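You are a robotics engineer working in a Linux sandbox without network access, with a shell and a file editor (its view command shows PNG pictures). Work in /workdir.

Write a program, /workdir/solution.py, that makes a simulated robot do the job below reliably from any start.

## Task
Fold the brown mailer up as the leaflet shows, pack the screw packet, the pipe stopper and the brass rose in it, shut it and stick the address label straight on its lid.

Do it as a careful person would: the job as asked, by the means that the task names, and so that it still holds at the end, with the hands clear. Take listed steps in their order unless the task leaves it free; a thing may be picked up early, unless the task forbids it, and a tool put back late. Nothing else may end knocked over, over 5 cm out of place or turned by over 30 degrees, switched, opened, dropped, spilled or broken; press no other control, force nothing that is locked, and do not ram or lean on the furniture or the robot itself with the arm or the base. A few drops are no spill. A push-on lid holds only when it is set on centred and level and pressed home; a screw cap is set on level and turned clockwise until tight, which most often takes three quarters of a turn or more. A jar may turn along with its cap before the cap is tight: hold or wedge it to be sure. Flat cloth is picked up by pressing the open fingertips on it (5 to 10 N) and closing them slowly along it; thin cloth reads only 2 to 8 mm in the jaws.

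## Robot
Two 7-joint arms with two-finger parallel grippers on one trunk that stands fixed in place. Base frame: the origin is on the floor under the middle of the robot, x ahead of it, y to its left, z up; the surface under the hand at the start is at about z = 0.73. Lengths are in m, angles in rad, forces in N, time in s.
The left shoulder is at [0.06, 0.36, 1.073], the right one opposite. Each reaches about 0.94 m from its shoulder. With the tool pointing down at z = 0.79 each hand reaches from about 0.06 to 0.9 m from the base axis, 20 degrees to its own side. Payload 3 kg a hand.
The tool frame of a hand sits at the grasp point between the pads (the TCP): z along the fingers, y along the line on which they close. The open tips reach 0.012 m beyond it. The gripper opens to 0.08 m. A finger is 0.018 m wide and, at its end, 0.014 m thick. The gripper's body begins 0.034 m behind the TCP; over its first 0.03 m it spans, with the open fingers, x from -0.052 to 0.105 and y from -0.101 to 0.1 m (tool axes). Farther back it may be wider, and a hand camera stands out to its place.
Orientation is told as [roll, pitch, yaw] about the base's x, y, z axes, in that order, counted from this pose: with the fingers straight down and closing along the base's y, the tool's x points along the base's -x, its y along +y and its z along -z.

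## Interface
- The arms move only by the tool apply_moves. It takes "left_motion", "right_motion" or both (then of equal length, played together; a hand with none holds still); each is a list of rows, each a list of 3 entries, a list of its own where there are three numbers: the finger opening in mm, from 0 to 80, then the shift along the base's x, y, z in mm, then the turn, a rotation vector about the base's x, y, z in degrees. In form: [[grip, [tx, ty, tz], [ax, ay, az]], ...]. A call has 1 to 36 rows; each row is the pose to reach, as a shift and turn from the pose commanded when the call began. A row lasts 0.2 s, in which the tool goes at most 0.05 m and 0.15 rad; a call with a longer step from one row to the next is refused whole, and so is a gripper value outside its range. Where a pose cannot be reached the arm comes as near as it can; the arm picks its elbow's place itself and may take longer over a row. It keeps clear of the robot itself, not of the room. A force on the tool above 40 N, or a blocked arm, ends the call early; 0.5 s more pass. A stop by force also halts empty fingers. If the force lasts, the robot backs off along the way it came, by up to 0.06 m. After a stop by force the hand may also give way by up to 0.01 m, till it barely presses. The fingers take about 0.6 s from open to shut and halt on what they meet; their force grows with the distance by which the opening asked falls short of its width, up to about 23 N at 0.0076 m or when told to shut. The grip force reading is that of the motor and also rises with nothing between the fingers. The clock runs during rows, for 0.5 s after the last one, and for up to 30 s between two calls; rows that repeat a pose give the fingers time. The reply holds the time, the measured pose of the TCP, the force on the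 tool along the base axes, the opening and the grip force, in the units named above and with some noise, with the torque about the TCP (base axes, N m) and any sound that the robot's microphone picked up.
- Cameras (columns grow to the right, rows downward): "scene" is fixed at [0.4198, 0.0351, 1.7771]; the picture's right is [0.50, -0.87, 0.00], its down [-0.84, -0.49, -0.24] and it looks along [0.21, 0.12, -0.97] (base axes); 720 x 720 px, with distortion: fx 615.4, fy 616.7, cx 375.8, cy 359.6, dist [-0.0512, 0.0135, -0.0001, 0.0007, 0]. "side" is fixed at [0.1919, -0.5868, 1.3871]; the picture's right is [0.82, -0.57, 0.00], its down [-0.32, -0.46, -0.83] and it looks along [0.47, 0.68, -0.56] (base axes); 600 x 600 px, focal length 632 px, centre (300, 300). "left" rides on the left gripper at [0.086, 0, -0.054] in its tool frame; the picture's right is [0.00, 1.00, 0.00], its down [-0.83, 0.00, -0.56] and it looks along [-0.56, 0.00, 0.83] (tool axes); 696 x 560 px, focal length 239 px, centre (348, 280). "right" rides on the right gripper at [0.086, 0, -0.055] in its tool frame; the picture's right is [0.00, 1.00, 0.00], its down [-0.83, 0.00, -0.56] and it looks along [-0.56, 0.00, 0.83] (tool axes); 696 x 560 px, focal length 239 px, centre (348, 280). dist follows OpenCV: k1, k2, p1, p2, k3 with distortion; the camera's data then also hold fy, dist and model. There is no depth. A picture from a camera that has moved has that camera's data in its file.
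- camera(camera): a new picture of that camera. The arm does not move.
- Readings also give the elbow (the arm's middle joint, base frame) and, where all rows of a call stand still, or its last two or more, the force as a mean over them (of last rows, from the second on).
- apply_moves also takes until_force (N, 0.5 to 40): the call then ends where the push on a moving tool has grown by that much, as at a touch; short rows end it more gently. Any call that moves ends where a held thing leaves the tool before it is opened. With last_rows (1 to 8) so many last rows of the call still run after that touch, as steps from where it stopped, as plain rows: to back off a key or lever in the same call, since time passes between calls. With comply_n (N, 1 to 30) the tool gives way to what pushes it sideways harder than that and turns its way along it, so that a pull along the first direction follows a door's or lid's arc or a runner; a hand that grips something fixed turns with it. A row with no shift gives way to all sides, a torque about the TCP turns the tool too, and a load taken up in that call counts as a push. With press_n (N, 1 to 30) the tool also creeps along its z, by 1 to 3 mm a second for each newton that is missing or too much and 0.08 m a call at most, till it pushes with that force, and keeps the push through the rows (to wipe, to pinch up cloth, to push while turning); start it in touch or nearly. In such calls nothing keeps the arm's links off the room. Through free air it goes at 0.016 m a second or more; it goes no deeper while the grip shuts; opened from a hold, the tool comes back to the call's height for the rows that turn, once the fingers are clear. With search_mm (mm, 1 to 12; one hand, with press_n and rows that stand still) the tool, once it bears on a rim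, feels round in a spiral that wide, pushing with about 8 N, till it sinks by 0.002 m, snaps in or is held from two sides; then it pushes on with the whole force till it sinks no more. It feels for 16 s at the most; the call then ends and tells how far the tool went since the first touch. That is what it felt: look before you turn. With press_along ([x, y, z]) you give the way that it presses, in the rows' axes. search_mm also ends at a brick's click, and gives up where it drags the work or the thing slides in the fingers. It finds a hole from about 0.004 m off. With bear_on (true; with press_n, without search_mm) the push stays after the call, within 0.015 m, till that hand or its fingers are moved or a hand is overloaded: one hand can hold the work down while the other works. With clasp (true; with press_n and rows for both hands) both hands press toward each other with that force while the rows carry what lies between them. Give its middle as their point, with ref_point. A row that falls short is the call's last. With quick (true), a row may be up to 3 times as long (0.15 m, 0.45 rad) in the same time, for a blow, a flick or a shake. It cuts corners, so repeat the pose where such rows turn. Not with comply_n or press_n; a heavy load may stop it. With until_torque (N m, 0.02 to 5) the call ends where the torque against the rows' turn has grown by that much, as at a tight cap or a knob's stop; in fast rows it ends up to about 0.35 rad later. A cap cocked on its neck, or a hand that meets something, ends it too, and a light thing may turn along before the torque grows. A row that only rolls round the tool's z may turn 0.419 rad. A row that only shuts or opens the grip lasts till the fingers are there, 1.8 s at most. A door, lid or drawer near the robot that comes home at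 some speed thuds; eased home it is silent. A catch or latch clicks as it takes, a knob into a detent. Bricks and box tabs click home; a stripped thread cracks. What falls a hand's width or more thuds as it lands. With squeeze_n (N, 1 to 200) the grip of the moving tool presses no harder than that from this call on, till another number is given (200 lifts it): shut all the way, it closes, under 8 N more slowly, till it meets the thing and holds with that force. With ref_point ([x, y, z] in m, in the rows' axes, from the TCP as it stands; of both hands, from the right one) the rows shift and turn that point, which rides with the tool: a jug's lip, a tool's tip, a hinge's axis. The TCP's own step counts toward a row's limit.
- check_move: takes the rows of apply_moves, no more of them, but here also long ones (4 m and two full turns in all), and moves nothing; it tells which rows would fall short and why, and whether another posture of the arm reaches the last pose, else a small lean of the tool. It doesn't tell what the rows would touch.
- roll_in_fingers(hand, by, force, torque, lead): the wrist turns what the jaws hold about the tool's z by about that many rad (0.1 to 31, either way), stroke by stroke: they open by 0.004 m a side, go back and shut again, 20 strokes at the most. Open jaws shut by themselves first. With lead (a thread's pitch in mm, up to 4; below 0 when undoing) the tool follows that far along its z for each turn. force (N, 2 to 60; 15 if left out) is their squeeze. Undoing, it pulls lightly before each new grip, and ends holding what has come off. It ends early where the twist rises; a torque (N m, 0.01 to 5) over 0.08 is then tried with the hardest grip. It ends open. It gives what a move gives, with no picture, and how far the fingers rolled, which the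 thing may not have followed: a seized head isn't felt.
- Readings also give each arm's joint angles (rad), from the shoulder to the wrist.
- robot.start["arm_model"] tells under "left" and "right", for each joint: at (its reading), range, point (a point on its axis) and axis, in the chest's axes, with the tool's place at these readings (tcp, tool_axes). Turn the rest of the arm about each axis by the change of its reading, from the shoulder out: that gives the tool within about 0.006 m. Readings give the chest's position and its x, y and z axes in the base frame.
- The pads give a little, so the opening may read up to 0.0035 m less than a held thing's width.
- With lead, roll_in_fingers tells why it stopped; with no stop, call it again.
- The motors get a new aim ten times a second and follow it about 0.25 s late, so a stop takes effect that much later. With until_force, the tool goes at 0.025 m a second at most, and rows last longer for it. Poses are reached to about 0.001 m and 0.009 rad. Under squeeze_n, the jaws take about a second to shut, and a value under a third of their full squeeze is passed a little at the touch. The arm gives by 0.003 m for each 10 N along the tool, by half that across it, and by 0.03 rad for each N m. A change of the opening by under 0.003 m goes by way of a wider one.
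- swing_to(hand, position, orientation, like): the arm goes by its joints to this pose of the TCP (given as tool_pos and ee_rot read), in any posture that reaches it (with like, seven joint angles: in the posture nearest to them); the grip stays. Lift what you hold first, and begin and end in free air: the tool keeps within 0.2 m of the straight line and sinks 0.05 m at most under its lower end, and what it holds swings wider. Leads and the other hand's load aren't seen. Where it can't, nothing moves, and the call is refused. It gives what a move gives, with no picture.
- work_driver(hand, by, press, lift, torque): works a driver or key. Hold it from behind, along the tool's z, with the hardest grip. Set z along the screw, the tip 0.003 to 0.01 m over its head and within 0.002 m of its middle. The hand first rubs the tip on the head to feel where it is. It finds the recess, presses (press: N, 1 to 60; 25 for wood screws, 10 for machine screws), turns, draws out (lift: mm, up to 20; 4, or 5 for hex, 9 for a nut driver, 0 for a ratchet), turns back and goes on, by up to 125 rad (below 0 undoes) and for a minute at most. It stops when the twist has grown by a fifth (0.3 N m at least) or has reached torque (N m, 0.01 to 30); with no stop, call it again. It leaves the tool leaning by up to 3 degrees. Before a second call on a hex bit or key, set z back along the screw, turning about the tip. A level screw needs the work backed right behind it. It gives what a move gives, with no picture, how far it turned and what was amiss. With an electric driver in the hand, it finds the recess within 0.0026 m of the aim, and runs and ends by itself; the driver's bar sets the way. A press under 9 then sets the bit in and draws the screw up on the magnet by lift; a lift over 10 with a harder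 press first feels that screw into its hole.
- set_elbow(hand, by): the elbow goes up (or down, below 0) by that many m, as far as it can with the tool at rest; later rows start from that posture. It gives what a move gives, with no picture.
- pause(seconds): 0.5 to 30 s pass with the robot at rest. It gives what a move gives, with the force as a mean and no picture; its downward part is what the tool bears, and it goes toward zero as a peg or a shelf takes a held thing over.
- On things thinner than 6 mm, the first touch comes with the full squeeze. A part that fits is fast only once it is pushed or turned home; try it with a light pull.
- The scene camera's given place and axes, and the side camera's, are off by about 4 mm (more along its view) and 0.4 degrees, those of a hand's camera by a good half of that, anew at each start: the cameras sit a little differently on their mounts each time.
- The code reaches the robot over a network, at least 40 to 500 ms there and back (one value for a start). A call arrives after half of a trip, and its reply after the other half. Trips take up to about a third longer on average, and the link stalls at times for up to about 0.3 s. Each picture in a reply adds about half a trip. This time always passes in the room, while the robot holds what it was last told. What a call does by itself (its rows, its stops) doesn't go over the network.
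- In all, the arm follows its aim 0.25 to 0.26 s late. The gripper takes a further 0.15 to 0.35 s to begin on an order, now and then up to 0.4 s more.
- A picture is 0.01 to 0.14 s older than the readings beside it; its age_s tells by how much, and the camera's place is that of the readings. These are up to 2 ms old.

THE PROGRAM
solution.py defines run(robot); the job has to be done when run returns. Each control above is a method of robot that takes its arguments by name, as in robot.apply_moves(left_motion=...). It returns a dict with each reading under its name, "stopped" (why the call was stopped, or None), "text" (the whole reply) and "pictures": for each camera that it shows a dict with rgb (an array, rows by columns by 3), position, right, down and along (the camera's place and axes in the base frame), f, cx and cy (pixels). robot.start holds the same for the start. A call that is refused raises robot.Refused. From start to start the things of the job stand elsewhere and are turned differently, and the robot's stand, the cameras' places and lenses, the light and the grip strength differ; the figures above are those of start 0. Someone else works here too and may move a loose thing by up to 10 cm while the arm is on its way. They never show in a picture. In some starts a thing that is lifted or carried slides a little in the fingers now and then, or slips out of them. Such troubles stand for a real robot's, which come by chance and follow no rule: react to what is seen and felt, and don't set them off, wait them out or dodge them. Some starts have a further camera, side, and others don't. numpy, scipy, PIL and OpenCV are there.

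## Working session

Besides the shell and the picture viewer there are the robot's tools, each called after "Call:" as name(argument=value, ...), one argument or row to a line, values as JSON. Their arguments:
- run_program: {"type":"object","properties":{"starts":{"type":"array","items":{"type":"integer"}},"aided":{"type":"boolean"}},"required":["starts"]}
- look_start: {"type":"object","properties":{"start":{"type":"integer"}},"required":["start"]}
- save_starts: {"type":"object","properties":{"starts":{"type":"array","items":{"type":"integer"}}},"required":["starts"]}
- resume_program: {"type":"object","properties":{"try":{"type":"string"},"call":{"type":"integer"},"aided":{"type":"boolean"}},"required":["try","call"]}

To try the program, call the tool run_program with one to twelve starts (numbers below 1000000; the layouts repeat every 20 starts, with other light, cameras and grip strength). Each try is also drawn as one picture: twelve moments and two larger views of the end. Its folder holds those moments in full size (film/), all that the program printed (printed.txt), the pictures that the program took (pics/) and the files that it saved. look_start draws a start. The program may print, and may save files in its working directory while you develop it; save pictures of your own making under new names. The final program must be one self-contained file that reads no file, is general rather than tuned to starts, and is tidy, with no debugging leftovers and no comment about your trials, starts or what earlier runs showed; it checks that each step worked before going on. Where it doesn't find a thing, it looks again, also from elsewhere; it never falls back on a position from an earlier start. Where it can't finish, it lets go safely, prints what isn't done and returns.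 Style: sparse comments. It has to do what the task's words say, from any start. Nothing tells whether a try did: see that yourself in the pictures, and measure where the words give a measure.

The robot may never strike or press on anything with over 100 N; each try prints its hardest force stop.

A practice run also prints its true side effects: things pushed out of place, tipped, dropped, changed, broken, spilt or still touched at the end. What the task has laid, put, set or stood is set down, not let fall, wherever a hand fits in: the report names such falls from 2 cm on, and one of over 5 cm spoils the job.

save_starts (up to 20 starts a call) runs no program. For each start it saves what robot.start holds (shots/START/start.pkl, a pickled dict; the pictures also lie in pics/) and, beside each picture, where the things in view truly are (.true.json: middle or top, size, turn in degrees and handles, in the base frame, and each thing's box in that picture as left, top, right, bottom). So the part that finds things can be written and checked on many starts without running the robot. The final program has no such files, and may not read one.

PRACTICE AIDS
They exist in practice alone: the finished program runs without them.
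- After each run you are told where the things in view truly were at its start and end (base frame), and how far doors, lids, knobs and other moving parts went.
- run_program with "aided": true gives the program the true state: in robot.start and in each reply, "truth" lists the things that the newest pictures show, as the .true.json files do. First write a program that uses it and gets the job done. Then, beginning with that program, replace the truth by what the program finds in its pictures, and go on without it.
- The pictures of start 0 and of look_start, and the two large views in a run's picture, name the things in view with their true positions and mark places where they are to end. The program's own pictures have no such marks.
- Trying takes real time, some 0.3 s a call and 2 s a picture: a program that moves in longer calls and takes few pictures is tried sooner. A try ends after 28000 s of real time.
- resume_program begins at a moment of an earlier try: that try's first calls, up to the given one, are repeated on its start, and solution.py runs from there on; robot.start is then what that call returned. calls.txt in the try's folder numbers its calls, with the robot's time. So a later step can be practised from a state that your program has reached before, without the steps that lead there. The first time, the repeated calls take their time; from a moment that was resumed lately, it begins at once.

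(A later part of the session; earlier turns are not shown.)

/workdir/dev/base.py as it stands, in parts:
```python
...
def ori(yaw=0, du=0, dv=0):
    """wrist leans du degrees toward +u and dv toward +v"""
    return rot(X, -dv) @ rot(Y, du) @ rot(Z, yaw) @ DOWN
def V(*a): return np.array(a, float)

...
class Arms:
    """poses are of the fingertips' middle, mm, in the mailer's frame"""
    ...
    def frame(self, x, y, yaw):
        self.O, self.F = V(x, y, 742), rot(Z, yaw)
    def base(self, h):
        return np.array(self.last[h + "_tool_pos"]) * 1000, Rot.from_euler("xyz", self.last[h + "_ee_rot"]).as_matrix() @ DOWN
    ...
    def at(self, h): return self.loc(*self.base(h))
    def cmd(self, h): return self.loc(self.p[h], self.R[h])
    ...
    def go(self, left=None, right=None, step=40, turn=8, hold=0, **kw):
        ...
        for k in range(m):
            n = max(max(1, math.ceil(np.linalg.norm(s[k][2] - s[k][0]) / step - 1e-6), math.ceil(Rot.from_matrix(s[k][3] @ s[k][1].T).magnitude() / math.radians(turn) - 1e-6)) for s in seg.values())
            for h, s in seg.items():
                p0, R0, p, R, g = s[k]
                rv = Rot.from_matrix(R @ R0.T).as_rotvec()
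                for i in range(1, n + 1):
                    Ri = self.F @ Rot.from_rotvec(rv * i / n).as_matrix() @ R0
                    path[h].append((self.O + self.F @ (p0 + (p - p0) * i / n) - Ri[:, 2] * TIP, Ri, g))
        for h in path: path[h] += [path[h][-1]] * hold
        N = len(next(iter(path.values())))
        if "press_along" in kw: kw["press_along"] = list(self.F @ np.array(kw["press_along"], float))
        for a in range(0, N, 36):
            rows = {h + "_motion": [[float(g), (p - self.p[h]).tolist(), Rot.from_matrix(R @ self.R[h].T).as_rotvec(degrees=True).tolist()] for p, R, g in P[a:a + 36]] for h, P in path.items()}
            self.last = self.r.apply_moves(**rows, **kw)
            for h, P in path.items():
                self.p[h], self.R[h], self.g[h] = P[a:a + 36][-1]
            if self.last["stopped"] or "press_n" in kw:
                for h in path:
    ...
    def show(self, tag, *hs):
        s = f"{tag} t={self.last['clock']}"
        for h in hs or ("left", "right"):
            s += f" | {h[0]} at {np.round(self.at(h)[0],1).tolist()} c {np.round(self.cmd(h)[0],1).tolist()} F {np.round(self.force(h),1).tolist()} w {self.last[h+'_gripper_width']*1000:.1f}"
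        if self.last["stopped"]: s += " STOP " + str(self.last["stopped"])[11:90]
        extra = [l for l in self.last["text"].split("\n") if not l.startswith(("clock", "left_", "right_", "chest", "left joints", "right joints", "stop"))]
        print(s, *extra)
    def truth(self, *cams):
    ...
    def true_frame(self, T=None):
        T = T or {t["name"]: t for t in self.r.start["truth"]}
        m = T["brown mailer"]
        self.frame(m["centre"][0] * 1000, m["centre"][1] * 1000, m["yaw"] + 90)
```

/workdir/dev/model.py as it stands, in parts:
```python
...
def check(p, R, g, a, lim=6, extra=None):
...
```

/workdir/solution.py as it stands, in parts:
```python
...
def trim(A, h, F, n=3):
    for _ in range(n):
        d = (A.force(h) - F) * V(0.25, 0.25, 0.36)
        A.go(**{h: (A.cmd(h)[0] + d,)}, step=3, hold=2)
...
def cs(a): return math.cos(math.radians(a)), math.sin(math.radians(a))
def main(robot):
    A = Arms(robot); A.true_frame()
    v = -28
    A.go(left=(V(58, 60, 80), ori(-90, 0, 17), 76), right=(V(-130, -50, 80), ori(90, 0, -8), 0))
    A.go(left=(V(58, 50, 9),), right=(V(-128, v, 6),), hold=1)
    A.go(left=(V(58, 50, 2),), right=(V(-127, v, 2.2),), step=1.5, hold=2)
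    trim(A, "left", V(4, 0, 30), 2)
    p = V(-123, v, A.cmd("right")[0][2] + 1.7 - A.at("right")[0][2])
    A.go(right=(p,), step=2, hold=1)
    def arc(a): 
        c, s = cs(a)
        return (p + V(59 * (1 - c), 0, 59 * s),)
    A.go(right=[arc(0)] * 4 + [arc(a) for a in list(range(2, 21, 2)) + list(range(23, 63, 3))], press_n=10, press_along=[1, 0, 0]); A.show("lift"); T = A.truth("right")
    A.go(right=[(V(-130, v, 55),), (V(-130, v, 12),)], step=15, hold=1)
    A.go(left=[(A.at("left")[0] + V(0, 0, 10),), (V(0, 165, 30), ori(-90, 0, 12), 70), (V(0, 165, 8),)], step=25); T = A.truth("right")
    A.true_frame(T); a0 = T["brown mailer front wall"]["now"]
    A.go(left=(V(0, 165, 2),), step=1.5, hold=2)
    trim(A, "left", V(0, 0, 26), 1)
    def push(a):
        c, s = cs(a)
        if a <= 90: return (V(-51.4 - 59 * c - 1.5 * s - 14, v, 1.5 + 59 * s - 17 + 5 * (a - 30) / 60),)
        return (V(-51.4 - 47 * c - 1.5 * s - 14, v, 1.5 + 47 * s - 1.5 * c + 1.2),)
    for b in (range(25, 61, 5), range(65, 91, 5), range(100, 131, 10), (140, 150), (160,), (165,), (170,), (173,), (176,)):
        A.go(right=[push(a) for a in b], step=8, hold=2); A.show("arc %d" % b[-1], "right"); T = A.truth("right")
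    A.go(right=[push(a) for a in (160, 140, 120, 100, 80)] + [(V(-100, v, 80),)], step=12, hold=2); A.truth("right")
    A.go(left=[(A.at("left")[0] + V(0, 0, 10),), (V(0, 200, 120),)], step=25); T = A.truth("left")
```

```bash
cd /workdir; cat > dev/p.sh <<'E'
#!/bin/bash
d=$(ls -d /workdir/runs/* | tail -1); echo $d; sed -E 's/ [a-z]+=-?0\b//g' $d/printed.txt | cut -c1-${1:-220}
E
chmod +x dev/p.sh; dev/p.sh
```

```text
/workdir/runs/017_start7
lift t=17.1 | l at [59.5, 50.0, 5.3] c [55.0, 50.6, -8.3] F [-0.9, 2.7, 28.0] w 76.2 | r at [-83.7, -28.3, 53.9] c [-83.7, -28.4, 53.8] F [0.3, 0.4, 0.3] w 0.2
   T: fw=18 box [2.0, -1.0, 1.0] yaw 1.0 tilt 0
   T: fw=18 box [1.0, 0.0, 1.0] yaw 1.0 tilt 0
arc 60 t=28.4 | r at [-97.6, -28.1, 37.3] c [-96.2, -28.0, 38.1] F [-3.3, -0.6, -0.9] w 0.2
   T: fw=47 liw=1 box [7.0, -0.0, 4.0] yaw 2.0 tilt 1
arc 90 t=30.8 | r at [-68.6, -27.9, 49.2] c [-66.9, -28.0, 48.5] F [-3.0, -1.6, 0.1] w 0.2
   T: fw=78 lbe=1 liw=1 lwt=-1 box [9.0, 1.0, 2.0] yaw 3.0 tilt 0
arc 130 t=33.6 | r at [-37.7, -27.3, 41.0] c [-36.3, -28.0, 39.7] F [-2.6, 1.2, 4.1] w 0.2
   T: fw=115 lbe=1 liw=1 lwt=-1 box [9.0, 1.0, 1.0] yaw 3.0 tilt 0
arc 150 t=35.6 | r at [-25.5, -27.3, 30.8] c [-25.4, -28.0, 27.5] F [-1.2, 1.5, 7.7] w 0.2
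   T: fw=136 lbe=1 lfe=-2 liw=1 lwt=-1 rfe=-2 box [9.0, 1.0, 1.0] yaw 3.0 tilt 0
arc 160 t=37.2 | r at [-22.1, -27.1, 27.0] c [-21.7, -28.0, 20.2] F [-5.3, 0.5, 15.2] w 0.2
   T: fw=142 lbe=1 lfe=-10 liw=1 lwt=-1 rfe=-10 box [9.0, 1.0, 1.0] yaw 3.0 tilt 0
arc 165 t=38.6 | r at [-20.2, -27.2, 24.6] c [-20.4, -28.0, 16.3] F [-5.0, -0.8, 17.7] w 0.2
   T: fw=146 lbe=1 lfe=-18 liw=1 lwt=-1 rfe=-18 box [9.0, 1.0, 1.0] yaw 3.0 tilt 0
arc 170 t=40.1 | r at [-18.5, -27.0, 21.7] c [-19.4, -28.0, 12.3] F [-4.4, 0.6, 19.4] w 0.2
   T: fw=148 lbe=1 lfe=-26 liw=1 lwt=-1 rfe=-26 box [9.0, 1.0, 1.0] yaw 3.0 tilt 0
arc 173 t=41.5 | r at [-17.7, -27.0, 20.0] c [-18.9, -28.0, 9.9] F [-3.6, 1.4, 21.6] w 0.2
   T: fw=150 lbe=1 lfe=-31 liw=1 lwt=-1 rfe=-31 box [9.0, 1.0, 1.0] yaw 3.0 tilt 0
arc 176 t=42.9 | r at [-16.8, -27.0, 18.5] c [-18.6, -28.0, 7.5] F [-4.5, -0.5, 24.1] w 0.2
   T: fw=153 lbe=1 lfe=-40 liw=1 lwt=-1 rfe=-40 box [9.0, 1.0, 1.0] yaw 3.0 tilt 0
   T: fw=88 lbe=1 lfe=-19 liw=1 llw=1 lwt=-1 rfe=-19 box [8.0, 1.0, 2.0] yaw 3.0 tilt 0
   T: fw=88 lbe=1 lfe=-19 lwt=-1 rfe=-19 box [7.0, 1.0, 2.0] yaw 3.0 tilt 0
```

```bash
cd /workdir
python3 - <<'E'
s=open('dev/e2.py').read()
i=s.index('def main')
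open('dev/lib2.py','w').write(s[:i]+'''def find(A, *cams):
    T = A.truth(*cams); A.true_frame(T); return T
def press(A, h, p, R, g=70, F=26):
    A.go(**{h: [(V(p[0], p[1], 9), R, g)]}, step=30, hold=1)
    A.go(**{h: (V(p[0], p[1], 2),)}, step=1.5, hold=2)
    trim(A, h, V(0, 0, F), 1)
def release(A, h, *to):
    A.go(**{h: [(A.at(h)[0] + V(0, 0, 3),), (A.at(h)[0] + V(0, 0, 15),), *to]}, step=30)
''')
E
cat > dev/e2.py <<'E'
def main(robot):
    A = Arms(robot); find(A, "left")
    v = 0
    A.go(right=[(V(100, -40, 120), ori(45)), (V(276, v, 40), ori(0), 0), (V(276, v, 6),)])
    press(A, "left", V(0, 172), ori(-90, 0, 15))
    A.go(right=(V(275, v, 1.5),), step=1.5, hold=2)
    p = V(271, v, A.cmd("right")[0][2] + 0.9 - A.at("right")[0][2])
    A.go(right=(p,), step=2, hold=1); A.show("pre")
    def arc(a): 
        c, s = cs(a)
        return (p + V(-211 * (1 - c), 0, 211 * s),)
    A.go(right=[arc(0)] * 5 + [arc(a) for a in (.5, 1, 2, 3, 4, 5.5, 7, 8.5, 10, 12, 14, 16, 18, 20, 22)], press_n=5, press_along=[-1, 0, 0]); A.show("lift"); T = A.truth("right", "side")
    A.go(right=[(V(278, v, 75),), (V(278, v, 15),)], step=15, hold=1); T = A.truth("right", "side")
E
cat dev/base.py dev/lib2.py dev/e2.py > solution.py
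```

```text
(no output)
```

Call:
resume_program(
  try="017_start7",
  call=35,
  aided=true,
)

```text
start 7: the program ran to its end; ended at 68 s after 13 calls; force stops 0; side effects: parcel left inner is still touched; picture: runs/018_start7/film.png
truly, at the start (base frame, m): brown mailer middle [0.488, -0.04, 0.743], turned -90.0 degrees; screw packet middle [0.705, 0.31, 0.75], turned 72.0 degrees; brown mailer inside top [0.492, -0.04, 0.745], turned -90.0 degrees; pipe stopper middle [0.501, 0.304, 0.75], turned 102.0 degrees; brass rose middle [0.595, 0.252, 0.75], turned -63.0 degrees; address label middle [0.543, -0.34, 0.817], turned -90.0 degrees; label feeder middle [0.604, -0.34, 0.779], turned -90.0 degrees; brown mailer right back ear middle [0.568, -0.147, 0.743], turned to 0.0 degrees (shut 90.0, open 0.0); brown mailer right lid wing middle [0.649, -0.138, 0.743], turned to 0.0 degrees (shut 90.0, open 0.0); brown mailer right inner wall middle [0.488, -0.223, 0.743], turned to -0.0 degrees (shut 90.0, open 0.0); brown mailer right wall top middle [0.488, -0.191, 0.743], turned to -0.0 degrees (shut 90.0, open 0.0); brown mailer right outer wall middle [0.488, -0.158, 0.743], turned to 0.0 degrees (shut 90.0, open 0.0); brown mailer back wall middle [0.569, -0.04, 0.743], turned to -0.0 degrees (shut 90.0, open 0.0); brown mailer lid middle [0.648, -0.04, 0.743], turned to -0.0 degrees (shut 90.0, open 0.0); brown mailer left inner wall middle [0.488, 0.143, 0.743], turned to -0.0 degrees (shut 90.0, open 0.0); teal job board middle [0.563, -0.04, 0.736], turned -90.0 degrees
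truly, at the end (base frame, m): brown mailer middle [0.491, -0.039, 0.744], turned -89.0 degrees; screw packet middle [0.705, 0.31, 0.75], turned 72.0 degrees; brown mailer inside top [0.495, -0.039, 0.745], turned -89.0 degrees; brass rose middle [0.595, 0.252, 0.75], turned -63.0 degrees; address label middle [0.543, -0.34, 0.817], turned -90.0 degrees; brown mailer left inner wall middle [0.488, 0.144, 0.743], turned to 0.7 degrees (shut 90.0, open 0.0); brown mailer left wall top middle [0.489, 0.112, 0.743], turned to -0.6 degrees (shut 90.0, open 0.0); brown mailer tuck flap middle [0.727, -0.035, 0.744], turned to 0.9 degrees (shut 90.0, open 0.0); brown mailer left outer wall middle [0.489, 0.079, 0.744], turned to -0.1 degrees (shut 90.0, open 0.0); brown mailer left front ear middle [0.428, 0.065, 0.772], turned to -25.7 degrees (shut 90.0, open 0.0); brown mailer left back ear middle [0.569, 0.07, 0.744], turned to 0.6 degrees (shut 90.0, open 0.0); leaflet middle [0.881, -0.084, 0.863], turned -89.0 degrees; brown mailer lid middle [0.652, -0.036, 0.743], turned to 0.1 degrees (shut 90.0, open 0.0); brown mailer left lid wing middle [0.65, 0.062, 0.744], turned to 0.5 degrees (shut 90.0, open 0.0); brown mailer right lid wing middle [0.654, -0.135, 0.743], turned to 0.0 degrees (shut 90.0, open 0.0); brown mailer front wall middle [0.44, -0.04, 0.773], turned to 89.7 degrees (shut 90.0, open 0.0)
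truly, parts that move: brown mailer right back ear turns from 90 (shut) to 0 (open) degrees: 0 at the start, 0 to 0 on the way, 0 at the end; brown mailer right lid wing turns from 90 (shut) to 0 (open) degrees: 0 at the start, 0 to 0 on the way, 0 at the end; brown mailer right inner wall turns from 90 (shut) to 0 (open) degrees: -0 at the start, -0 to -0 on the way, -0 at the end; brown mailer right wall top turns from 90 (shut) to 0 (open) degrees: -0 at the start, -0 to -0 on the way, 0 at the end; brown mailer right outer wall turns from 90 (shut) to 0 (open) degrees: 0 at the start, 0 to 0 on the way, 0 at the end; brown mailer back wall turns from 90 (shut) to 0 (open) degrees: -0 at the start, -0 to -0 on the way, 0 at the end; brown mailer lid turns from 90 (shut) to 0 (open) degrees: -0 at the start, -0 to 0.1 on the way, 0.1 at the end; brown mailer left inner wall turns from 90 (shut) to 0 (open) degrees: -0 at the start, -0 to 0.8 on the way, 0.7 at the end
   T: fw=90 lbe=1 lfe=-26 liw=1 low=0 lwt=-1 rfe=-26 row=0 rwt=0 box [492.0, -39.0, 744.0] yaw 1.0 tilt 0
pre t=60.8 | l at [0.6, 170.8, 5.2] c [-0.9, 171.9, -2.6] F [-2.3, -0.5, 22.0] w 69.9 | r at [271.4, 0.4, 1.8] c [271.0, -0.0, 1.2] F [3.1, -0.9, -0.1] w 0.0
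lift t=65.4 | l at [0.3, 170.7, 5.2] c [-0.9, 171.9, -2.6] F [-2.4, 0.9, 21.0] w 69.9 | r at [252.8, 0.5, 80.0] c [252.7, 0.4, 80.2] F [0.0, 0.5, -0.7] w 0.0
   T: lbe=1 lfe=-26 liw=1 llw=0 low=-0 lwt=-1 l=0 rlw=0 tf=1 box [-1.0, 0.0, 2.0] yaw 1.0 tilt 0
   T: lbe=1 lfe=-26 liw=1 llw=0 low=-0 lwt=-1 l=0 rlw=0 tf=1 box [-1.0, 0.0, 2.0] yaw 1.0 tilt 0
```

View /workdir/runs/018_start7/film.png

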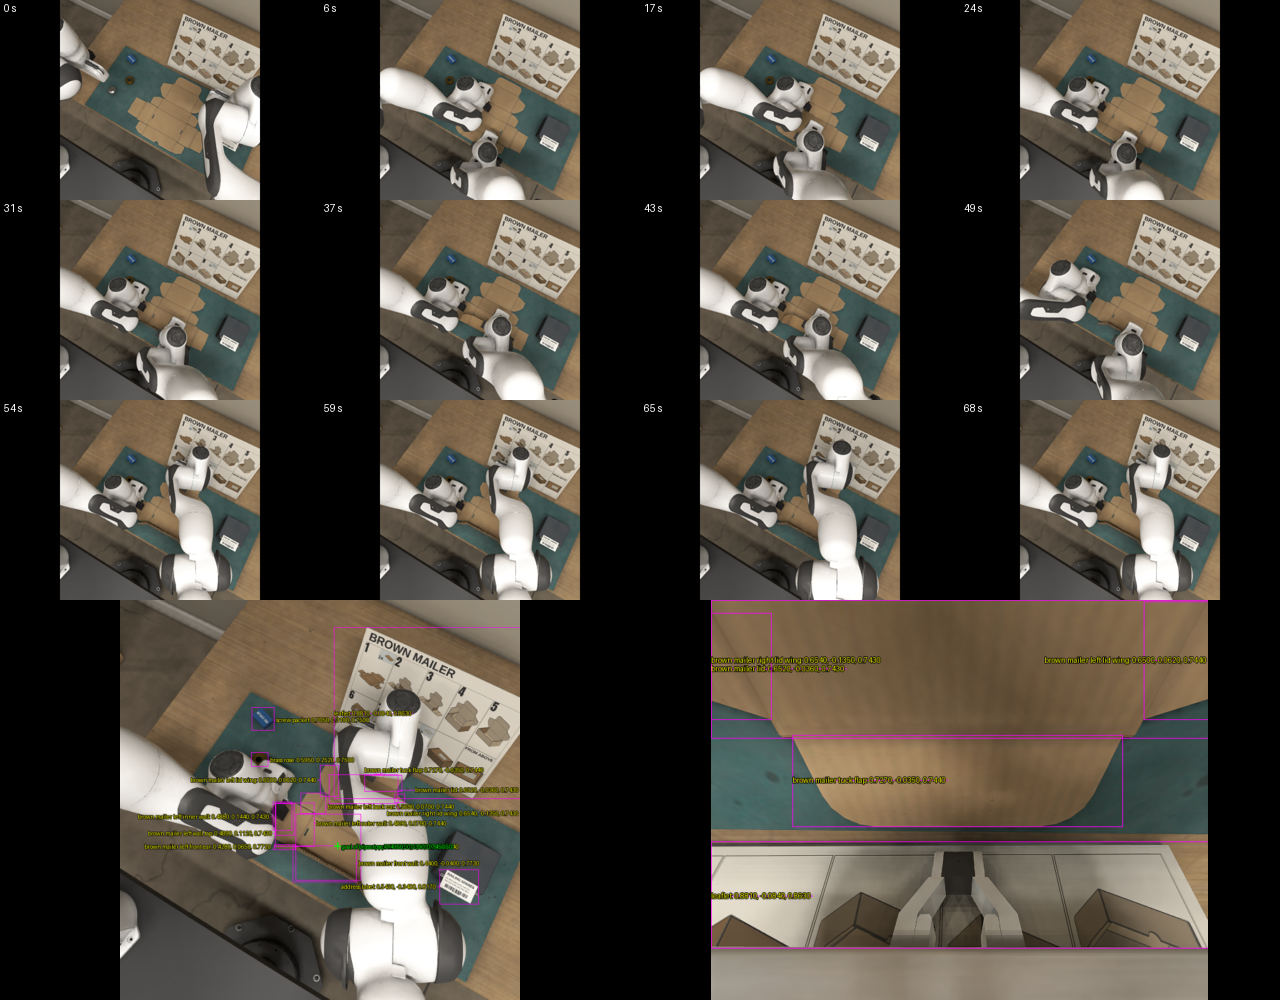

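```bash
cd /workdir; tail -14 runs/018_start7/calls.txt; ls runs/018_start7/film runs/018_start7/pics | tr '\n' ' '
```

```text
35 48.8 s camera
36 49.0 s camera
37 52.5 s apply_moves
38 54.1 s apply_moves
39 56.1 s apply_moves
40 57.5 s apply_moves
41 59.3 s apply_moves
42 60.8 s apply_moves
43 65.4 s apply_moves
44 65.5 s camera
45 65.7 s camera
46 67.8 s apply_moves
47 67.9 s camera
48 68.1 s camera
runs/018_start7/film: 00_0s.png 01_6s.png 02_17s.png 03_24s.png 04_31s.png 05_37s.png 06_43s.png 07_49s.png 08_54s.png 09_59s.png 10_65s.png 11_68s.png  runs/018_start7/pics: 043_left.json 043_left.png 044_left.json 044_left.png 055_right.json 055_right.png 056_side.json 056_side.png 058_right.json 058_right.png 059_side.json 059_side.png 
```

```bash
cd /workdir; cat > dev/e2.py <<'E'
def main(robot):
    A = Arms(robot)
    A.frame(492, -39, 1); A.frame(491, -39, 1)
    A.go(left=(V(0, 172, 3),), hold=1); trim(A, "left", V(0, 0, 28), 2); A.show("hold")
    v = 0
    for yaw, w, N, dz in ((0, 9, 5, -.4), (0, 9, 8, -.4), (0, 9, 8, 0), (0, 9, 5, -.4), (0, 9, 8, -.4), (0, 9, 8, 0)):
        A.go(right=[(V(266.5 + w, v, 25), ori(yaw), 0), (V(266.5 + w, v, 4),)])
        A.go(right=(V(264.5 + w, v, -1.5),), step=0.7, until_force=2); A.show("seat", "right")
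        p = A.at("right")[0] + V(0, 0, 0.2)
        A.go(right=[(p,)] * 7 + [(p + V(-z * z / 400, 0, z),) for z in (.5, 1, 2, 3, 5, 7, 10, 13, 16, 20, 24)], press_n=N, press_along=[-1, 0, dz]); A.show(f"lift {N} {dz}", "right"); T = A.truth("right")
E
cat dev/base.py dev/lib2.py dev/e2.py > solution.py
```

```text
(no output)
```

Call:
resume_program(
  try="018_start7",
  call=48,
  aided=true,
)

```text
start 7: the program ran to its end; ended at 120 s after 27 calls; force stops 0; side effects: parcel left inner is still touched; picture: runs/019_start7/film.png
truly, at the start (base frame, m): brown mailer middle [0.488, -0.04, 0.743], turned -90.0 degrees; screw packet middle [0.705, 0.31, 0.75], turned 72.0 degrees; brown mailer inside top [0.492, -0.04, 0.745], turned -90.0 degrees; pipe stopper middle [0.501, 0.304, 0.75], turned 102.0 degrees; brass rose middle [0.595, 0.252, 0.75], turned -63.0 degrees; address label middle [0.543, -0.34, 0.817], turned -90.0 degrees; label feeder middle [0.604, -0.34, 0.779], turned -90.0 degrees; brown mailer right back ear middle [0.568, -0.147, 0.743], turned to 0.0 degrees (shut 90.0, open 0.0); brown mailer right lid wing middle [0.649, -0.138, 0.743], turned to 0.0 degrees (shut 90.0, open 0.0); brown mailer right inner wall middle [0.488, -0.223, 0.743], turned to -0.0 degrees (shut 90.0, open 0.0); brown mailer right wall top middle [0.488, -0.191, 0.743], turned to -0.0 degrees (shut 90.0, open 0.0); brown mailer right outer wall middle [0.488, -0.158, 0.743], turned to 0.0 degrees (shut 90.0, open 0.0); brown mailer back wall middle [0.569, -0.04, 0.743], turned to -0.0 degrees (shut 90.0, open 0.0); brown mailer lid middle [0.648, -0.04, 0.743], turned to -0.0 degrees (shut 90.0, open 0.0); brown mailer left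 inner wall middle [0.488, 0.143, 0.743], turned to -0.0 degrees (shut 90.0, open 0.0); teal job board middle [0.563, -0.04, 0.736], turned -90.0 degrees
truly, at the end (base frame, m): brown mailer middle [0.465, -0.038, 0.743], turned -90.0 degrees; screw packet middle [0.705, 0.31, 0.75], turned 72.0 degrees; brown mailer inside top [0.469, -0.038, 0.745], turned -90.0 degrees; brass rose middle [0.595, 0.252, 0.75], turned -63.0 degrees; address label middle [0.543, -0.34, 0.817], turned -90.0 degrees; brown mailer left inner wall middle [0.466, 0.145, 0.743], turned to 0.0 degrees (shut 90.0, open 0.0); brown mailer left wall top middle [0.466, 0.113, 0.743], turned to -0.0 degrees (shut 90.0, open 0.0); brown mailer tuck flap middle [0.701, -0.039, 0.745], turned to 0.7 degrees (shut 90.0, open 0.0); brown mailer left outer wall middle [0.466, 0.08, 0.743], turned to 0.0 degrees (shut 90.0, open 0.0); brown mailer left back ear middle [0.545, 0.069, 0.744], turned to 0.6 degrees (shut 90.0, open 0.0); brown mailer lid middle [0.626, -0.039, 0.744], turned to 0.4 degrees (shut 90.0, open 0.0); brown mailer left front ear middle [0.404, 0.068, 0.771], turned to -25.7 degrees (shut 90.0, open 0.0); brown mailer left lid wing middle [0.626, 0.06, 0.744], turned to 0.4 degrees (shut 90.0, open 0.0); brown mailer right lid wing middle [0.625, -0.137, 0.744], turned to 0.1 degrees (shut 90.0, open 0.0); teal job board middle [0.563, -0.04, 0.736], turned -90.0 degrees; leaflet middle [0.881, -0.084, 0.863], turned -89.0 degrees
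truly, parts that move: brown mailer right back ear turns from 90 (shut) to 0 (open) degrees: 0 at the start, 0 to 0 on the way, 0 at the end; brown mailer right lid wing turns from 90 (shut) to 0 (open) degrees: 0 at the start, 0 to 0.1 on the way, 0.1 at the end; brown mailer right inner wall turns from 90 (shut) to 0 (open) degrees: -0 at the start, -0 to -0 on the way, 0 at the end; brown mailer right wall top turns from 90 (shut) to 0 (open) degrees: -0 at the start, -0 to -0 on the way, 0 at the end; brown mailer right outer wall turns from 90 (shut) to 0 (open) degrees: 0 at the start, 0 to 0 on the way, 0 at the end; brown mailer back wall turns from 90 (shut) to 0 (open) degrees: -0 at the start, -0.1 to -0 on the way, -0 at the end; brown mailer lid turns from 90 (shut) to 0 (open) degrees: -0 at the start, -0 to 4.1 on the way, 0.4 at the end; brown mailer left inner wall turns from 90 (shut) to 0 (open) degrees: -0 at the start, -0 to 0.9 on the way, 0 at the end
hold t=71.5 | l at [1.8, 170.7, 4.9] c [1.0, 169.6, 2.2] F [0.3, 3.1, 28.2] w 70.2 | r at [279.6, -0.0, 14.2] c [279.6, -0.1, 14.2] F [-0.9, 0.2, 0.5] w 0.2
seat t=75.1 | r at [273.3, -0.1, 0.4] c [273.5, 0.0, -1.5] F [1.0, 0.3, 0.4] w 0.2
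lift 5 -0.4 t=79.3 | r at [268.0, -2.0, 24.0] c [267.1, -1.6, 23.9] F [6.2, -2.4, 0.4] w 0.2
   T: fw=90 lbe=1 lfe=-26 liw=1 llw=0 low=-0 lwt=-1 l=4 rlw=0 tf=1 box [-3.0, -1.0, 2.0] yaw 0.0 tilt 0
seat t=82.7 | r at [272.5, 1.1, 0.4] c [272.6, 1.0, 0.5] F [-0.4, 0.3, -0.4] w 0.2 STOP row 8 (right hand): the force on the tool changed by as much as was asked; the 
lift 8 -0.4 t=86.9 | r at [248.9, 1.6, 14.3] c [249.0, 1.6, 14.4] F [0.1, -0.5, -0.5] w 0.2
   T: lbe=1 lfe=-26 liw=0 llw=0 low=-0 lwt=-0 l=0 rlw=0 tf=1 box [-20.0, 1.0, 2.0] yaw 0.0 tilt 0
seat t=91.1 | r at [274.1, -0.1, 0.1] c [274.1, -0.0, -0.1] F [0.2, -0.3, 0.6] w 0.2 STOP row 9 (right hand): the force on the tool changed by as much as was asked; the 
lift 8 0 t=95.3 | r at [229.4, -0.4, 24.7] c [229.3, -0.4, 24.4] F [1.0, 0.2, 1.0] w 0.2
   T: lbe=1 lfe=-26 liw=0 llw=0 low=-0 lwt=-0 l=0 rlw=0 tf=1 box [-25.0, 1.0, 1.0] yaw 0.0 tilt 0
seat t=99.4 | r at [274.3, 0.4, 0.3] c [274.6, 0.4, 0.4] F [-1.4, 0.0, -0.3] w 0.2 STOP row 9 (right hand): the force on the tool changed by as much as was asked; the 
lift 5 -0.4 t=103.6 | r at [253.0, 0.3, 16.4] c [253.2, 0.1, 16.6] F [-0.8, 1.0, -0.8] w 0.2
   T: bw=-0 lbe=1 lfe=-26 liw=0 llw=0 low=-0 lwt=-0 l=0 rlw=0 tf=1 box [-25.0, 1.0, 1.0] yaw 0.0 tilt 0
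seat t=107.5 | r at [273.3, 1.2, 0.1] c [273.5, 1.1, -0.0] F [-0.6, 0.0, 0.4] w 0.2 STOP row 9 (right hand): the force on the tool changed by as much as was asked; the 
lift 8 -0.4 t=111.7 | r at [243.2, 1.7, 13.4] c [243.2, 1.8, 13.2] F [0.6, -0.7, 0.5] w 0.2
   T: lbe=1 lfe=-26 liw=0 llw=0 low=-0 lwt=-0 l=0 rlw=0 tf=1 box [-25.0, 1.0, 1.0] yaw 0.0 tilt 0
seat t=115.0 | r at [274.3, -0.6, 0.2] c [274.3, -0.5, -0.0] F [0.4, -0.4, 0.7] w 0.2 STOP row 8 (right hand): the force on the tool changed by as much as was asked; the 
lift 8 0 t=119.3 | r at [227.8, -0.4, 25.2] c [228.0, -0.3, 25.4] F [-1.2, -0.3, -0.5] w 0.2
   T: lbe=1 lfe=-26 liw=0 llw=0 low=0 lwt=-0 l=0 rlw=0 tf=1 box [-26.0, 1.0, 1.0] yaw 0.0 tilt 0
```

```bash
cd /workdir; cat > dev/e2.py <<'E'
def main(robot):
    A = Arms(robot); find(A, "left")
    v = 20
    A.go(right=[(V(100, -40, 120), ori(45)), (V(275, v, 40), ori(0), 0), (V(275, v, 4),)])
    press(A, "left", V(0, 172), ori(-90, 0, 15), F=30)
    A.go(right=(V(273.5, v, -1.5),), step=0.7, until_force=2); A.show("seat")
    p = A.at("right")[0] + V(0, 0, 0.2)
    A.go(right=[(p,)] * 7 + [(p + V(-z * z / 400, 0, z),) for z in (.5, 1, 2, 3, 5, 7, 10, 13, 17, 21, 26, 31, 36, 42, 48, 54, 60, 66)], press_n=5, press_along=[-1, 0, -.3]); A.show("lift"); T = A.truth("right", "left")
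    A.go(right=[(V(276, v, 62),), (V(276, v, 3),)], step=15, hold=1); T = find(A, "right", "left")
    def end(a, R=208):
        c, s = cs(a)
        return (V(51.4 + R * c + 1.5 * s + 9, v, max(3, 1.5 + R * s - 20 + 7 * a / 90)),)
    A.go(right=[(V(269, v, 3),)] * 3 + [(V(269 - z * z / 400, v, 3 + z),) for z in (1, 3, 6, 10, 15, 21, 28, 36, 45, 55, 65, 75, 85)], press_n=3, press_along=[-1, 0, 0]); A.show("lift2"); A.truth("right", "left")
    A.go(right=[end(a) for a in range(35, 91, 5)], step=20, hold=1); A.show("90"); A.truth("right", "left")
    A.go(right=[(V(30, v, 180), ori(0, 12)), (V(10, v, 150), ori(0, 25))], step=15, hold=1); A.show("110"); A.truth("side", "left")
    for z in (110, 80, 60, 50, 44):
        A.go(right=[(V(8, v, z),)], step=12, hold=2); A.show("down", "right"); A.truth("left")
    A.truth("side")
    A.go(right=[(V(8, v, 110),), (V(40, v, 180),), (V(90, v, 230),)], step=15, hold=2); A.truth("left", "side")
E
cat dev/base.py dev/lib2.py dev/e2.py > solution.py
```

```text
(no output)
```

Call:
resume_program(
  try="017_start7",
  call=35,
  aided=true,
)

```text
start 7: the program ran to its end; ended at 92 s after 35 calls; force stops 0; side effects: parcel left inner is still touched; picture: runs/020_start7/film.png
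truly, at the start (base frame, m): brown mailer middle [0.488, -0.04, 0.743], turned -90.0 degrees; screw packet middle [0.705, 0.31, 0.75], turned 72.0 degrees; brown mailer inside top [0.492, -0.04, 0.745], turned -90.0 degrees; pipe stopper middle [0.501, 0.304, 0.75], turned 102.0 degrees; brass rose middle [0.595, 0.252, 0.75], turned -63.0 degrees; address label middle [0.543, -0.34, 0.817], turned -90.0 degrees; label feeder middle [0.604, -0.34, 0.779], turned -90.0 degrees; brown mailer right back ear middle [0.568, -0.147, 0.743], turned to 0.0 degrees (shut 90.0, open 0.0); brown mailer right lid wing middle [0.649, -0.138, 0.743], turned to 0.0 degrees (shut 90.0, open 0.0); brown mailer right inner wall middle [0.488, -0.223, 0.743], turned to -0.0 degrees (shut 90.0, open 0.0); brown mailer right wall top middle [0.488, -0.191, 0.743], turned to -0.0 degrees (shut 90.0, open 0.0); brown mailer right outer wall middle [0.488, -0.158, 0.743], turned to 0.0 degrees (shut 90.0, open 0.0); brown mailer back wall middle [0.569, -0.04, 0.743], turned to -0.0 degrees (shut 90.0, open 0.0); brown mailer lid middle [0.648, -0.04, 0.743], turned to -0.0 degrees (shut 90.0, open 0.0); brown mailer left inner wall middle [0.488, 0.143, 0.743], turned to -0.0 degrees (shut 90.0, open 0.0); teal job board middle [0.563, -0.04, 0.736], turned -90.0 degrees
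truly, at the end (base frame, m): brown mailer middle [0.474, -0.038, 0.744], turned -90.0 degrees; screw packet middle [0.705, 0.31, 0.75], turned 72.0 degrees; brown mailer inside top [0.478, -0.038, 0.745], turned -90.0 degrees; brass rose middle [0.595, 0.252, 0.75], turned -63.0 degrees; address label middle [0.543, -0.34, 0.817], turned -90.0 degrees; brown mailer left inner wall middle [0.474, 0.145, 0.743], turned to 0.1 degrees (shut 90.0, open 0.0); brown mailer left wall top middle [0.474, 0.113, 0.743], turned to -0.0 degrees (shut 90.0, open 0.0); brown mailer left outer wall middle [0.474, 0.08, 0.744], turned to -0.0 degrees (shut 90.0, open 0.0); brown mailer left back ear middle [0.553, 0.069, 0.744], turned to 0.6 degrees (shut 90.0, open 0.0); brown mailer left front ear middle [0.412, 0.067, 0.772], turned to -25.7 degrees (shut 90.0, open 0.0); brown mailer left lid wing middle [0.634, 0.06, 0.744], turned to 0.5 degrees (shut 90.0, open 0.0); brown mailer back wall middle [0.555, -0.038, 0.744], turned to -0.1 degrees (shut 90.0, open 0.0); brown mailer front wall middle [0.422, -0.038, 0.773], turned to 89.5 degrees (shut 90.0, open 0.0); teal job board middle [0.563, -0.04, 0.736], turned -90.0 degrees; brown mailer lid middle [0.634, -0.038, 0.744], turned to 0.4 degrees (shut 90.0, open 0.0); brown mailer right back ear middle [0.553, -0.145, 0.744], turned to 0.0 degrees (shut 90.0, open 0.0)
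truly, parts that move: brown mailer right back ear turns from 90 (shut) to 0 (open) degrees: 0 at the start, 0 to 0 on the way, 0 at the end; brown mailer right lid wing turns from 90 (shut) to 0 (open) degrees: 0 at the start, 0 to 0 on the way, 0 at the end; brown mailer right inner wall turns from 90 (shut) to 0 (open) degrees: -0 at the start, -0 to -0 on the way, 0 at the end; brown mailer right wall top turns from 90 (shut) to 0 (open) degrees: -0 at the start, -0 to -0 on the way, 0 at the end; brown mailer right outer wall turns from 90 (shut) to 0 (open) degrees: 0 at the start, 0 to 0 on the way, -0 at the end; brown mailer back wall turns from 90 (shut) to 0 (open) degrees: -0 at the start, -0.1 to -0 on the way, -0.1 at the end; brown mailer lid turns from 90 (shut) to 0 (open) degrees: -0 at the start, -0 to 0.5 on the way, 0.4 at the end; brown mailer left inner wall turns from 90 (shut) to 0 (open) degrees: -0 at the start, -0 to 0.7 on the way, 0.1 at the end
 F [-1.1, 0.2, 0.3] w 0.2 STOP row 9 (right hand): the force on the tool changed by as much as was asked; the 
lift t=66.0 | l at [0.1, 170.5, 5.5] c [-0.5, 172.0, -5.1] F [-0.6, 0.6, 2.3] w 70.4 | r at [231.9, 20.6, 56.8] c [232.0, 20.4, 56.8] F [-1.1, 0.7, 0.1] w 0.2
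   T: bw=-0 lbe=1 lfe=-26 liw=0 llw=0 low=-0 lwt=-0 l=0 rlw=0 tf=-0 box [-10.0, 0.0, 2.0] yaw 1.0 tilt 0
   T: bw=-0 fw=90 lbe=1 lfe=-26 liw=0 llw=0 low=-0 lwt=-0 l=0 rlw=0 tf=-0 box [-10.0, 0.0, 2.0] yaw 1.0 tilt 0
lift2 t=72.8 | l at [10.2, 170.3, 5.5] c [9.5, 171.8, -5.1] F [0.0, 0.8, 0.9] w 70.3 | r at [239.0, 19.2, 87.4] c [238.8, 19.2, 87.6] F [0.9, -0.0, -0.5] w 0.2
   T: bw=-0 fw=90 lbe=1 lfe=-26 liw=0 llw=0 low=-0 lwt=-0 l=0 rlw=0 tf=-0 box [-8.0, 1.0, 2.0] yaw 0.0 tilt 0
90 t=76.4 | l at [10.1, 170.2, 5.5] c [9.5, 171.8, -5.1] F [-0.0, -0.4, 2.0] w 70.3 | r at [63.0, 20.2, 197.2] c [61.9, 20.0, 196.5] F [0.6, 0.2, -0.5] w 0.2
   T: bw=-0 fw=90 lbe=1 lfe=-26 liw=0 llw=0 low=-0 lwt=-0 l=0 rbe=0 rlw=0 box [-8.0, 1.0, 2.0] yaw 0.0 tilt 0
110 t=78.8 | l at [10.1, 170.3, 5.5] c [9.5, 171.8, -5.1] F [-0.1, -0.2, 1.5] w 70.4 | r at [10.6, 20.2, 150.1] c [10.0, 20.0, 150.0] F [-0.1, 0.9, 0.9] w 0.2
   T: bw=-0 fw=90 lbe=1 lfe=-26 liw=0 llw=0 low=-0 lwt=-0 l=0 rbe=0 rfe=-26 box [-8.0, 1.0, 2.0] yaw 0.0 tilt 0
down t=81.1 | r at [7.8, 20.9, 110.3] c [8.0, 20.0, 110.0] F [0.4, 0.3, -0.2] w 0.2
   T: bw=-0 fw=90 lbe=1 lfe=-26 liw=0 llw=0 low=-0 lwt=-0 rbe=0 rfe=-26 row=-0 box [-8.0, 1.0, 2.0] yaw 0.0 tilt 0
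down t=82.9 | r at [7.4, 20.9, 79.5] c [8.0, 20.0, 80.0] F [-0.3, 0.5, -0.4] w 0.2
   T: bw=-0 fw=90 lbe=1 lfe=-26 liw=0 llw=0 low=-0 lwt=-0 rbe=0 rfe=-26 row=-0 box [-8.0, 1.0, 2.0] yaw 0.0 tilt 0
down t=84.5 | r at [7.7, 19.9, 59.8] c [8.0, 20.0, 60.0] F [-0.1, -0.4, 0.0] w 0.2
   T: bw=-0 fw=90 lbe=1 lfe=-26 liw=0 low=-0 lwt=-0 l=0 rbe=0 rfe=-26 row=-0 box [-8.0, 1.0, 2.0] yaw 0.0 tilt 0
down t=85.9 | r at [8.4, 20.6, 50.0] c [8.0, 20.0, 50.0] F [0.4, -0.0, 0.0] w 0.2
   T: bw=-0 fw=90 lbe=1 lfe=-26 liw=0 low=-0 lwt=-0 l=0 rbe=0 rfe=-26 row=-0 box [-8.0, 1.0, 2.0] yaw 0.0 tilt 0
down t=87.4 | r at [8.2, 20.6, 43.7] c [8.0, 20.0, 44.0] F [0.2, 0.3, 0.2] w 0.2
   T: bw=-0 fw=90 lbe=1 lfe=-26 liw=0 low=-0 lwt=-0 l=0 rbe=0 rfe=-26 row=-0 box [-8.0, 1.0, 2.0] yaw 0.0 tilt 0
   T: bw=-0 fw=90 lbe=1 lfe=-26 liw=0 low=-0 lwt=-0 l=0 rbe=0 rfe=-26 row=-0 box [-8.0, 1.0, 2.0] yaw 0.0 tilt 0
   T: bw=-0 fw=90 lbe=1 lfe=-26 liw=0 llw=0 low=-0 lwt=-0 l=0 rbe=0 rlw=0 box [-8.0, 1.0, 2.0] yaw 0.0 tilt 0
```

```bash
cd /workdir; dev/p.sh 260 | head -5
```

```text
/workdir/runs/020_start7
   T: fw=90 lbe=1 lfe=-26 liw=1 lwt=-1 rfe=-26 box [492.0, -39.0, 744.0] yaw 1.0 tilt 0
seat t=60.4 | l at [0.1, 170.6, 5.5] c [-0.5, 172.0, -5.1] F [0.0, 1.4, 2.9] w 70.3 | r at [272.2, 20.5, 0.3] c [272.4, 20.4, 0.2] F [-1.1, 0.2, 0.3] w 0.2 STOP row 9 (right hand): the force on the tool changed by as much as was asked; the 
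lift t=66.0 | l at [0.1, 170.5, 5.5] c [-0.5, 172.0, -5.1] F [-0.6, 0.6, 2.3] w 70.4 | r at [231.9, 20.6, 56.8] c [232.0, 20.4, 56.8] F [-1.1, 0.7, 0.1] w 0.2
   T: lbe=1 lfe=-26 box [-10.0, 0.0, 2.0] yaw 1.0 tilt 0
```

```bash
cd /workdir
python3 - <<'E'
s=open('dev/base.py').read()
s=s.replace('''                for h in path:
                    R = self.R[h]''','''                for h in (("left", "right") if self.last["stopped"] else path):
                    R = self.R[h]''')
open('dev/base.py','w').write(s)
s=open('dev/e2.py').read()
a='''    press(A, "left", V(0, 172), ori(-90, 0, 15), F=30)\n'''
s=s.replace(a,'')
s=s.replace('''A.show("seat")\n''','''A.show("seat")\n'''+a)
s=s.replace('A.show("lift"); T = A.truth("right", "left")','A.show("lift"); T = A.truth("right", "left")\n    if T["brown mailer lid"]["now"] < 2: return')
open('dev/e2.py','w').write(s)
E
cat dev/base.py dev/lib2.py dev/e2.py > solution.py
```

```text
(no output)
```

Call:
resume_program(
  try="017_start7",
  call=35,
  aided=true,
)

```text
start 7: the program ran to its end; ended at 92 s after 35 calls; force stops 0; side effects: parcel left inner is still touched; picture: runs/021_start7/film.png
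truly, at the start (base frame, m): brown mailer middle [0.488, -0.04, 0.743], turned -90.0 degrees; screw packet middle [0.705, 0.31, 0.75], turned 72.0 degrees; brown mailer inside top [0.492, -0.04, 0.745], turned -90.0 degrees; pipe stopper middle [0.501, 0.304, 0.75], turned 102.0 degrees; brass rose middle [0.595, 0.252, 0.75], turned -63.0 degrees; address label middle [0.543, -0.34, 0.817], turned -90.0 degrees; label feeder middle [0.604, -0.34, 0.779], turned -90.0 degrees; brown mailer right back ear middle [0.568, -0.147, 0.743], turned to 0.0 degrees (shut 90.0, open 0.0); brown mailer right lid wing middle [0.649, -0.138, 0.743], turned to 0.0 degrees (shut 90.0, open 0.0); brown mailer right inner wall middle [0.488, -0.223, 0.743], turned to -0.0 degrees (shut 90.0, open 0.0); brown mailer right wall top middle [0.488, -0.191, 0.743], turned to -0.0 degrees (shut 90.0, open 0.0); brown mailer right outer wall middle [0.488, -0.158, 0.743], turned to 0.0 degrees (shut 90.0, open 0.0); brown mailer back wall middle [0.569, -0.04, 0.743], turned to -0.0 degrees (shut 90.0, open 0.0); brown mailer lid middle [0.648, -0.04, 0.743], turned to -0.0 degrees (shut 90.0, open 0.0); brown mailer left inner wall middle [0.488, 0.143, 0.743], turned to -0.0 degrees (shut 90.0, open 0.0); teal job board middle [0.563, -0.04, 0.736], turned -90.0 degrees
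truly, at the end (base frame, m): brown mailer middle [0.494, -0.039, 0.744], turned -88.0 degrees; screw packet middle [0.705, 0.31, 0.75], turned 72.0 degrees; brown mailer inside top [0.498, -0.039, 0.745], turned -88.0 degrees; brass rose middle [0.595, 0.252, 0.75], turned -63.0 degrees; address label middle [0.543, -0.34, 0.817], turned -90.0 degrees; brown mailer left inner wall middle [0.489, 0.144, 0.743], turned to 0.8 degrees (shut 90.0, open 0.0); brown mailer left wall top middle [0.49, 0.112, 0.743], turned to -0.7 degrees (shut 90.0, open 0.0); brown mailer left outer wall middle [0.491, 0.079, 0.743], turned to -0.0 degrees (shut 90.0, open 0.0); brown mailer left front ear middle [0.43, 0.064, 0.772], turned to -25.7 degrees (shut 90.0, open 0.0); brown mailer left back ear middle [0.571, 0.07, 0.744], turned to 0.6 degrees (shut 90.0, open 0.0); brown mailer left lid wing middle [0.652, 0.064, 0.744], turned to 0.5 degrees (shut 90.0, open 0.0); brown mailer front wall middle [0.442, -0.041, 0.773], turned to 89.7 degrees (shut 90.0, open 0.0); teal job board middle [0.563, -0.04, 0.736], turned -90.0 degrees; brown mailer back wall middle [0.575, -0.037, 0.744], turned to -0.0 degrees (shut 90.0, open 0.0); brown mailer lid middle [0.654, -0.035, 0.744], turned to 0.5 degrees (shut 90.0, open 0.0); brown mailer right back ear middle [0.577, -0.144, 0.744], turned to 0.0 degrees (shut 90.0, open 0.0)
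truly, parts that move: brown mailer right back ear turns from 90 (shut) to 0 (open) degrees: 0 at the start, 0 to 0 on the way, 0 at the end; brown mailer right lid wing turns from 90 (shut) to 0 (open) degrees: 0 at the start, 0 to 0 on the way, 0 at the end; brown mailer right inner wall turns from 90 (shut) to 0 (open) degrees: -0 at the start, -0 to -0 on the way, 0 at the end; brown mailer right wall top turns from 90 (shut) to 0 (open) degrees: -0 at the start, -0 to -0 on the way, 0 at the end; brown mailer right outer wall turns from 90 (shut) to 0 (open) degrees: 0 at the start, 0 to 0 on the way, 0 at the end; brown mailer back wall turns from 90 (shut) to 0 (open) degrees: -0 at the start, -0 to -0 on the way, -0 at the end; brown mailer lid turns from 90 (shut) to 0 (open) degrees: -0 at the start, -0 to 10.9 on the way, 0.5 at the end; brown mailer left inner wall turns from 90 (shut) to 0 (open) degrees: -0 at the start, -0 to 0.8 on the way, 0.8 at the end
.3, -0.0] F [0.5, 0.1, 0.8] w 0.2 STOP row 9 (right hand): the force on the tool changed by as much as was asked; the 
lift t=65.9 | l at [0.2, 172.3, 5.2] c [-0.3, 171.9, -6.4] F [-5.1, 3.3, 27.6] w 70.3 | r at [258.9, 18.6, 67.1] c [257.8, 18.9, 66.8] F [6.6, -1.8, 1.0] w 0.2
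   T: fw=90 lbe=1 lfe=-26 liw=1 llw=0 low=-0 lwt=-1 l=11 rlw=0 tf=4 box [-2.0, 0.0, 1.0] yaw 1.0 tilt 0
   T: fw=90 lbe=1 lfe=-26 liw=1 llw=0 low=-0 lwt=-1 l=-0 rlw=0 tf=1 box [0.0, 0.0, 1.0] yaw 1.0 tilt 0
lift2 t=72.5 | l at [0.8, 172.2, 5.1] c [-0.3, 171.9, -6.4] F [-4.0, -0.7, 27.4] w 70.3 | r at [243.6, 21.0, 86.0] c [243.5, 20.9, 86.0] F [-0.1, 0.5, -0.1] w 0.2
   T: bw=-0 fw=90 lbe=1 lfe=-26 liw=1 llw=0 low=-0 lwt=-1 l=0 rlw=0 tf=1 box [0.0, 0.0, 2.0] yaw 1.0 tilt 0
90 t=76.4 | l at [1.1, 172.2, 5.1] c [-0.3, 171.9, -6.4] F [-3.1, -0.9, 28.0] w 70.3 | r at [62.2, 19.1, 197.8] c [61.9, 20.0, 196.5] F [0.9, 0.3, -0.4] w 0.2
   T: bw=-0 fw=90 lbe=1 lfe=-26 liw=1 llw=0 low=-0 lwt=-1 l=0 rbe=0 rfe=-26 box [1.0, -0.0, 2.0] yaw 1.0 tilt 0
110 t=78.8 | l at [1.2, 172.2, 5.1] c [-0.3, 171.9, -6.4] F [-2.5, -0.6, 27.1] w 70.3 | r at [10.6, 20.0, 150.6] c [10.0, 20.0, 150.0] F [0.5, -0.2, -0.5] w 0.2
   T: bw=-0 fw=90 lbe=1 lfe=-26 liw=1 llw=0 low=-0 lwt=-1 rbe=0 rfe=-26 row=0 box [1.0, -0.0, 2.0] yaw 2.0 tilt 0
down t=81.0 | r at [7.4, 20.6, 110.6] c [8.0, 20.0, 110.0] F [-0.1, -0.3, 0.0] w 0.2
   T: bw=-0 fw=90 lbe=1 lfe=-26 liw=1 llw=0 low=-0 lwt=-1 rbe=0 rfe=-26 row=0 box [1.0, -0.0, 2.0] yaw 2.0 tilt 0
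down t=82.8 | r at [7.8, 20.5, 79.4] c [8.0, 20.0, 80.0] F [0.4, -0.0, 0.0] w 0.2
   T: bw=-0 fw=90 lbe=1 lfe=-26 liw=1 low=-0 lwt=-1 l=0 rbe=0 rfe=-26 row=0 box [2.0, -0.0, 2.0] yaw 2.0 tilt 0
down t=84.4 | r at [7.7, 20.3, 59.7] c [8.0, 20.0, 60.0] F [0.2, 0.6, 0.2] w 0.2
   T: bw=-0 fw=90 lbe=1 lfe=-26 liw=1 low=-0 lwt=-1 l=0 rbe=0 rfe=-26 row=0 box [2.0, -0.0, 2.0] yaw 2.0 tilt 0
down t=85.9 | r at [8.0, 19.6, 49.7] c [8.0, 20.0, 50.0] F [1.1, 0.1, -0.8] w 0.2
   T: bw=-0 fw=90 lbe=1 lfe=-26 liw=1 low=-0 lwt=-1 l=0 rbe=0 rfe=-26 row=0 box [2.0, -0.0, 2.0] yaw 2.0 tilt 0
down t=87.3 | r at [8.3, 19.7, 44.4] c [8.0, 20.0, 44.0] F [-0.1, 0.5, -0.9] w 0.2
   T: bw=-0 fw=90 lbe=1 lfe=-26 liw=1 low=-0 lwt=-1 l=0 rbe=0 rfe=-26 row=0 box [2.0, -0.0, 2.0] yaw 2.0 tilt 0
   T: bw=-0 fw=90 lbe=1 lfe=-26 liw=1 low=-0 lwt=-1 l=0 rbe=0 rfe=-26 row=0 box [2.0, -0.0, 2.0] yaw 2.0 tilt 0
   T: bw=-0 fw=90 lbe=1 lfe=-26 liw=1 llw=0 low=-0 lwt=-1 l=0 rbe=0 rlw=0 box [2.0, -0.0, 2.0] yaw 2.0 tilt 0
```

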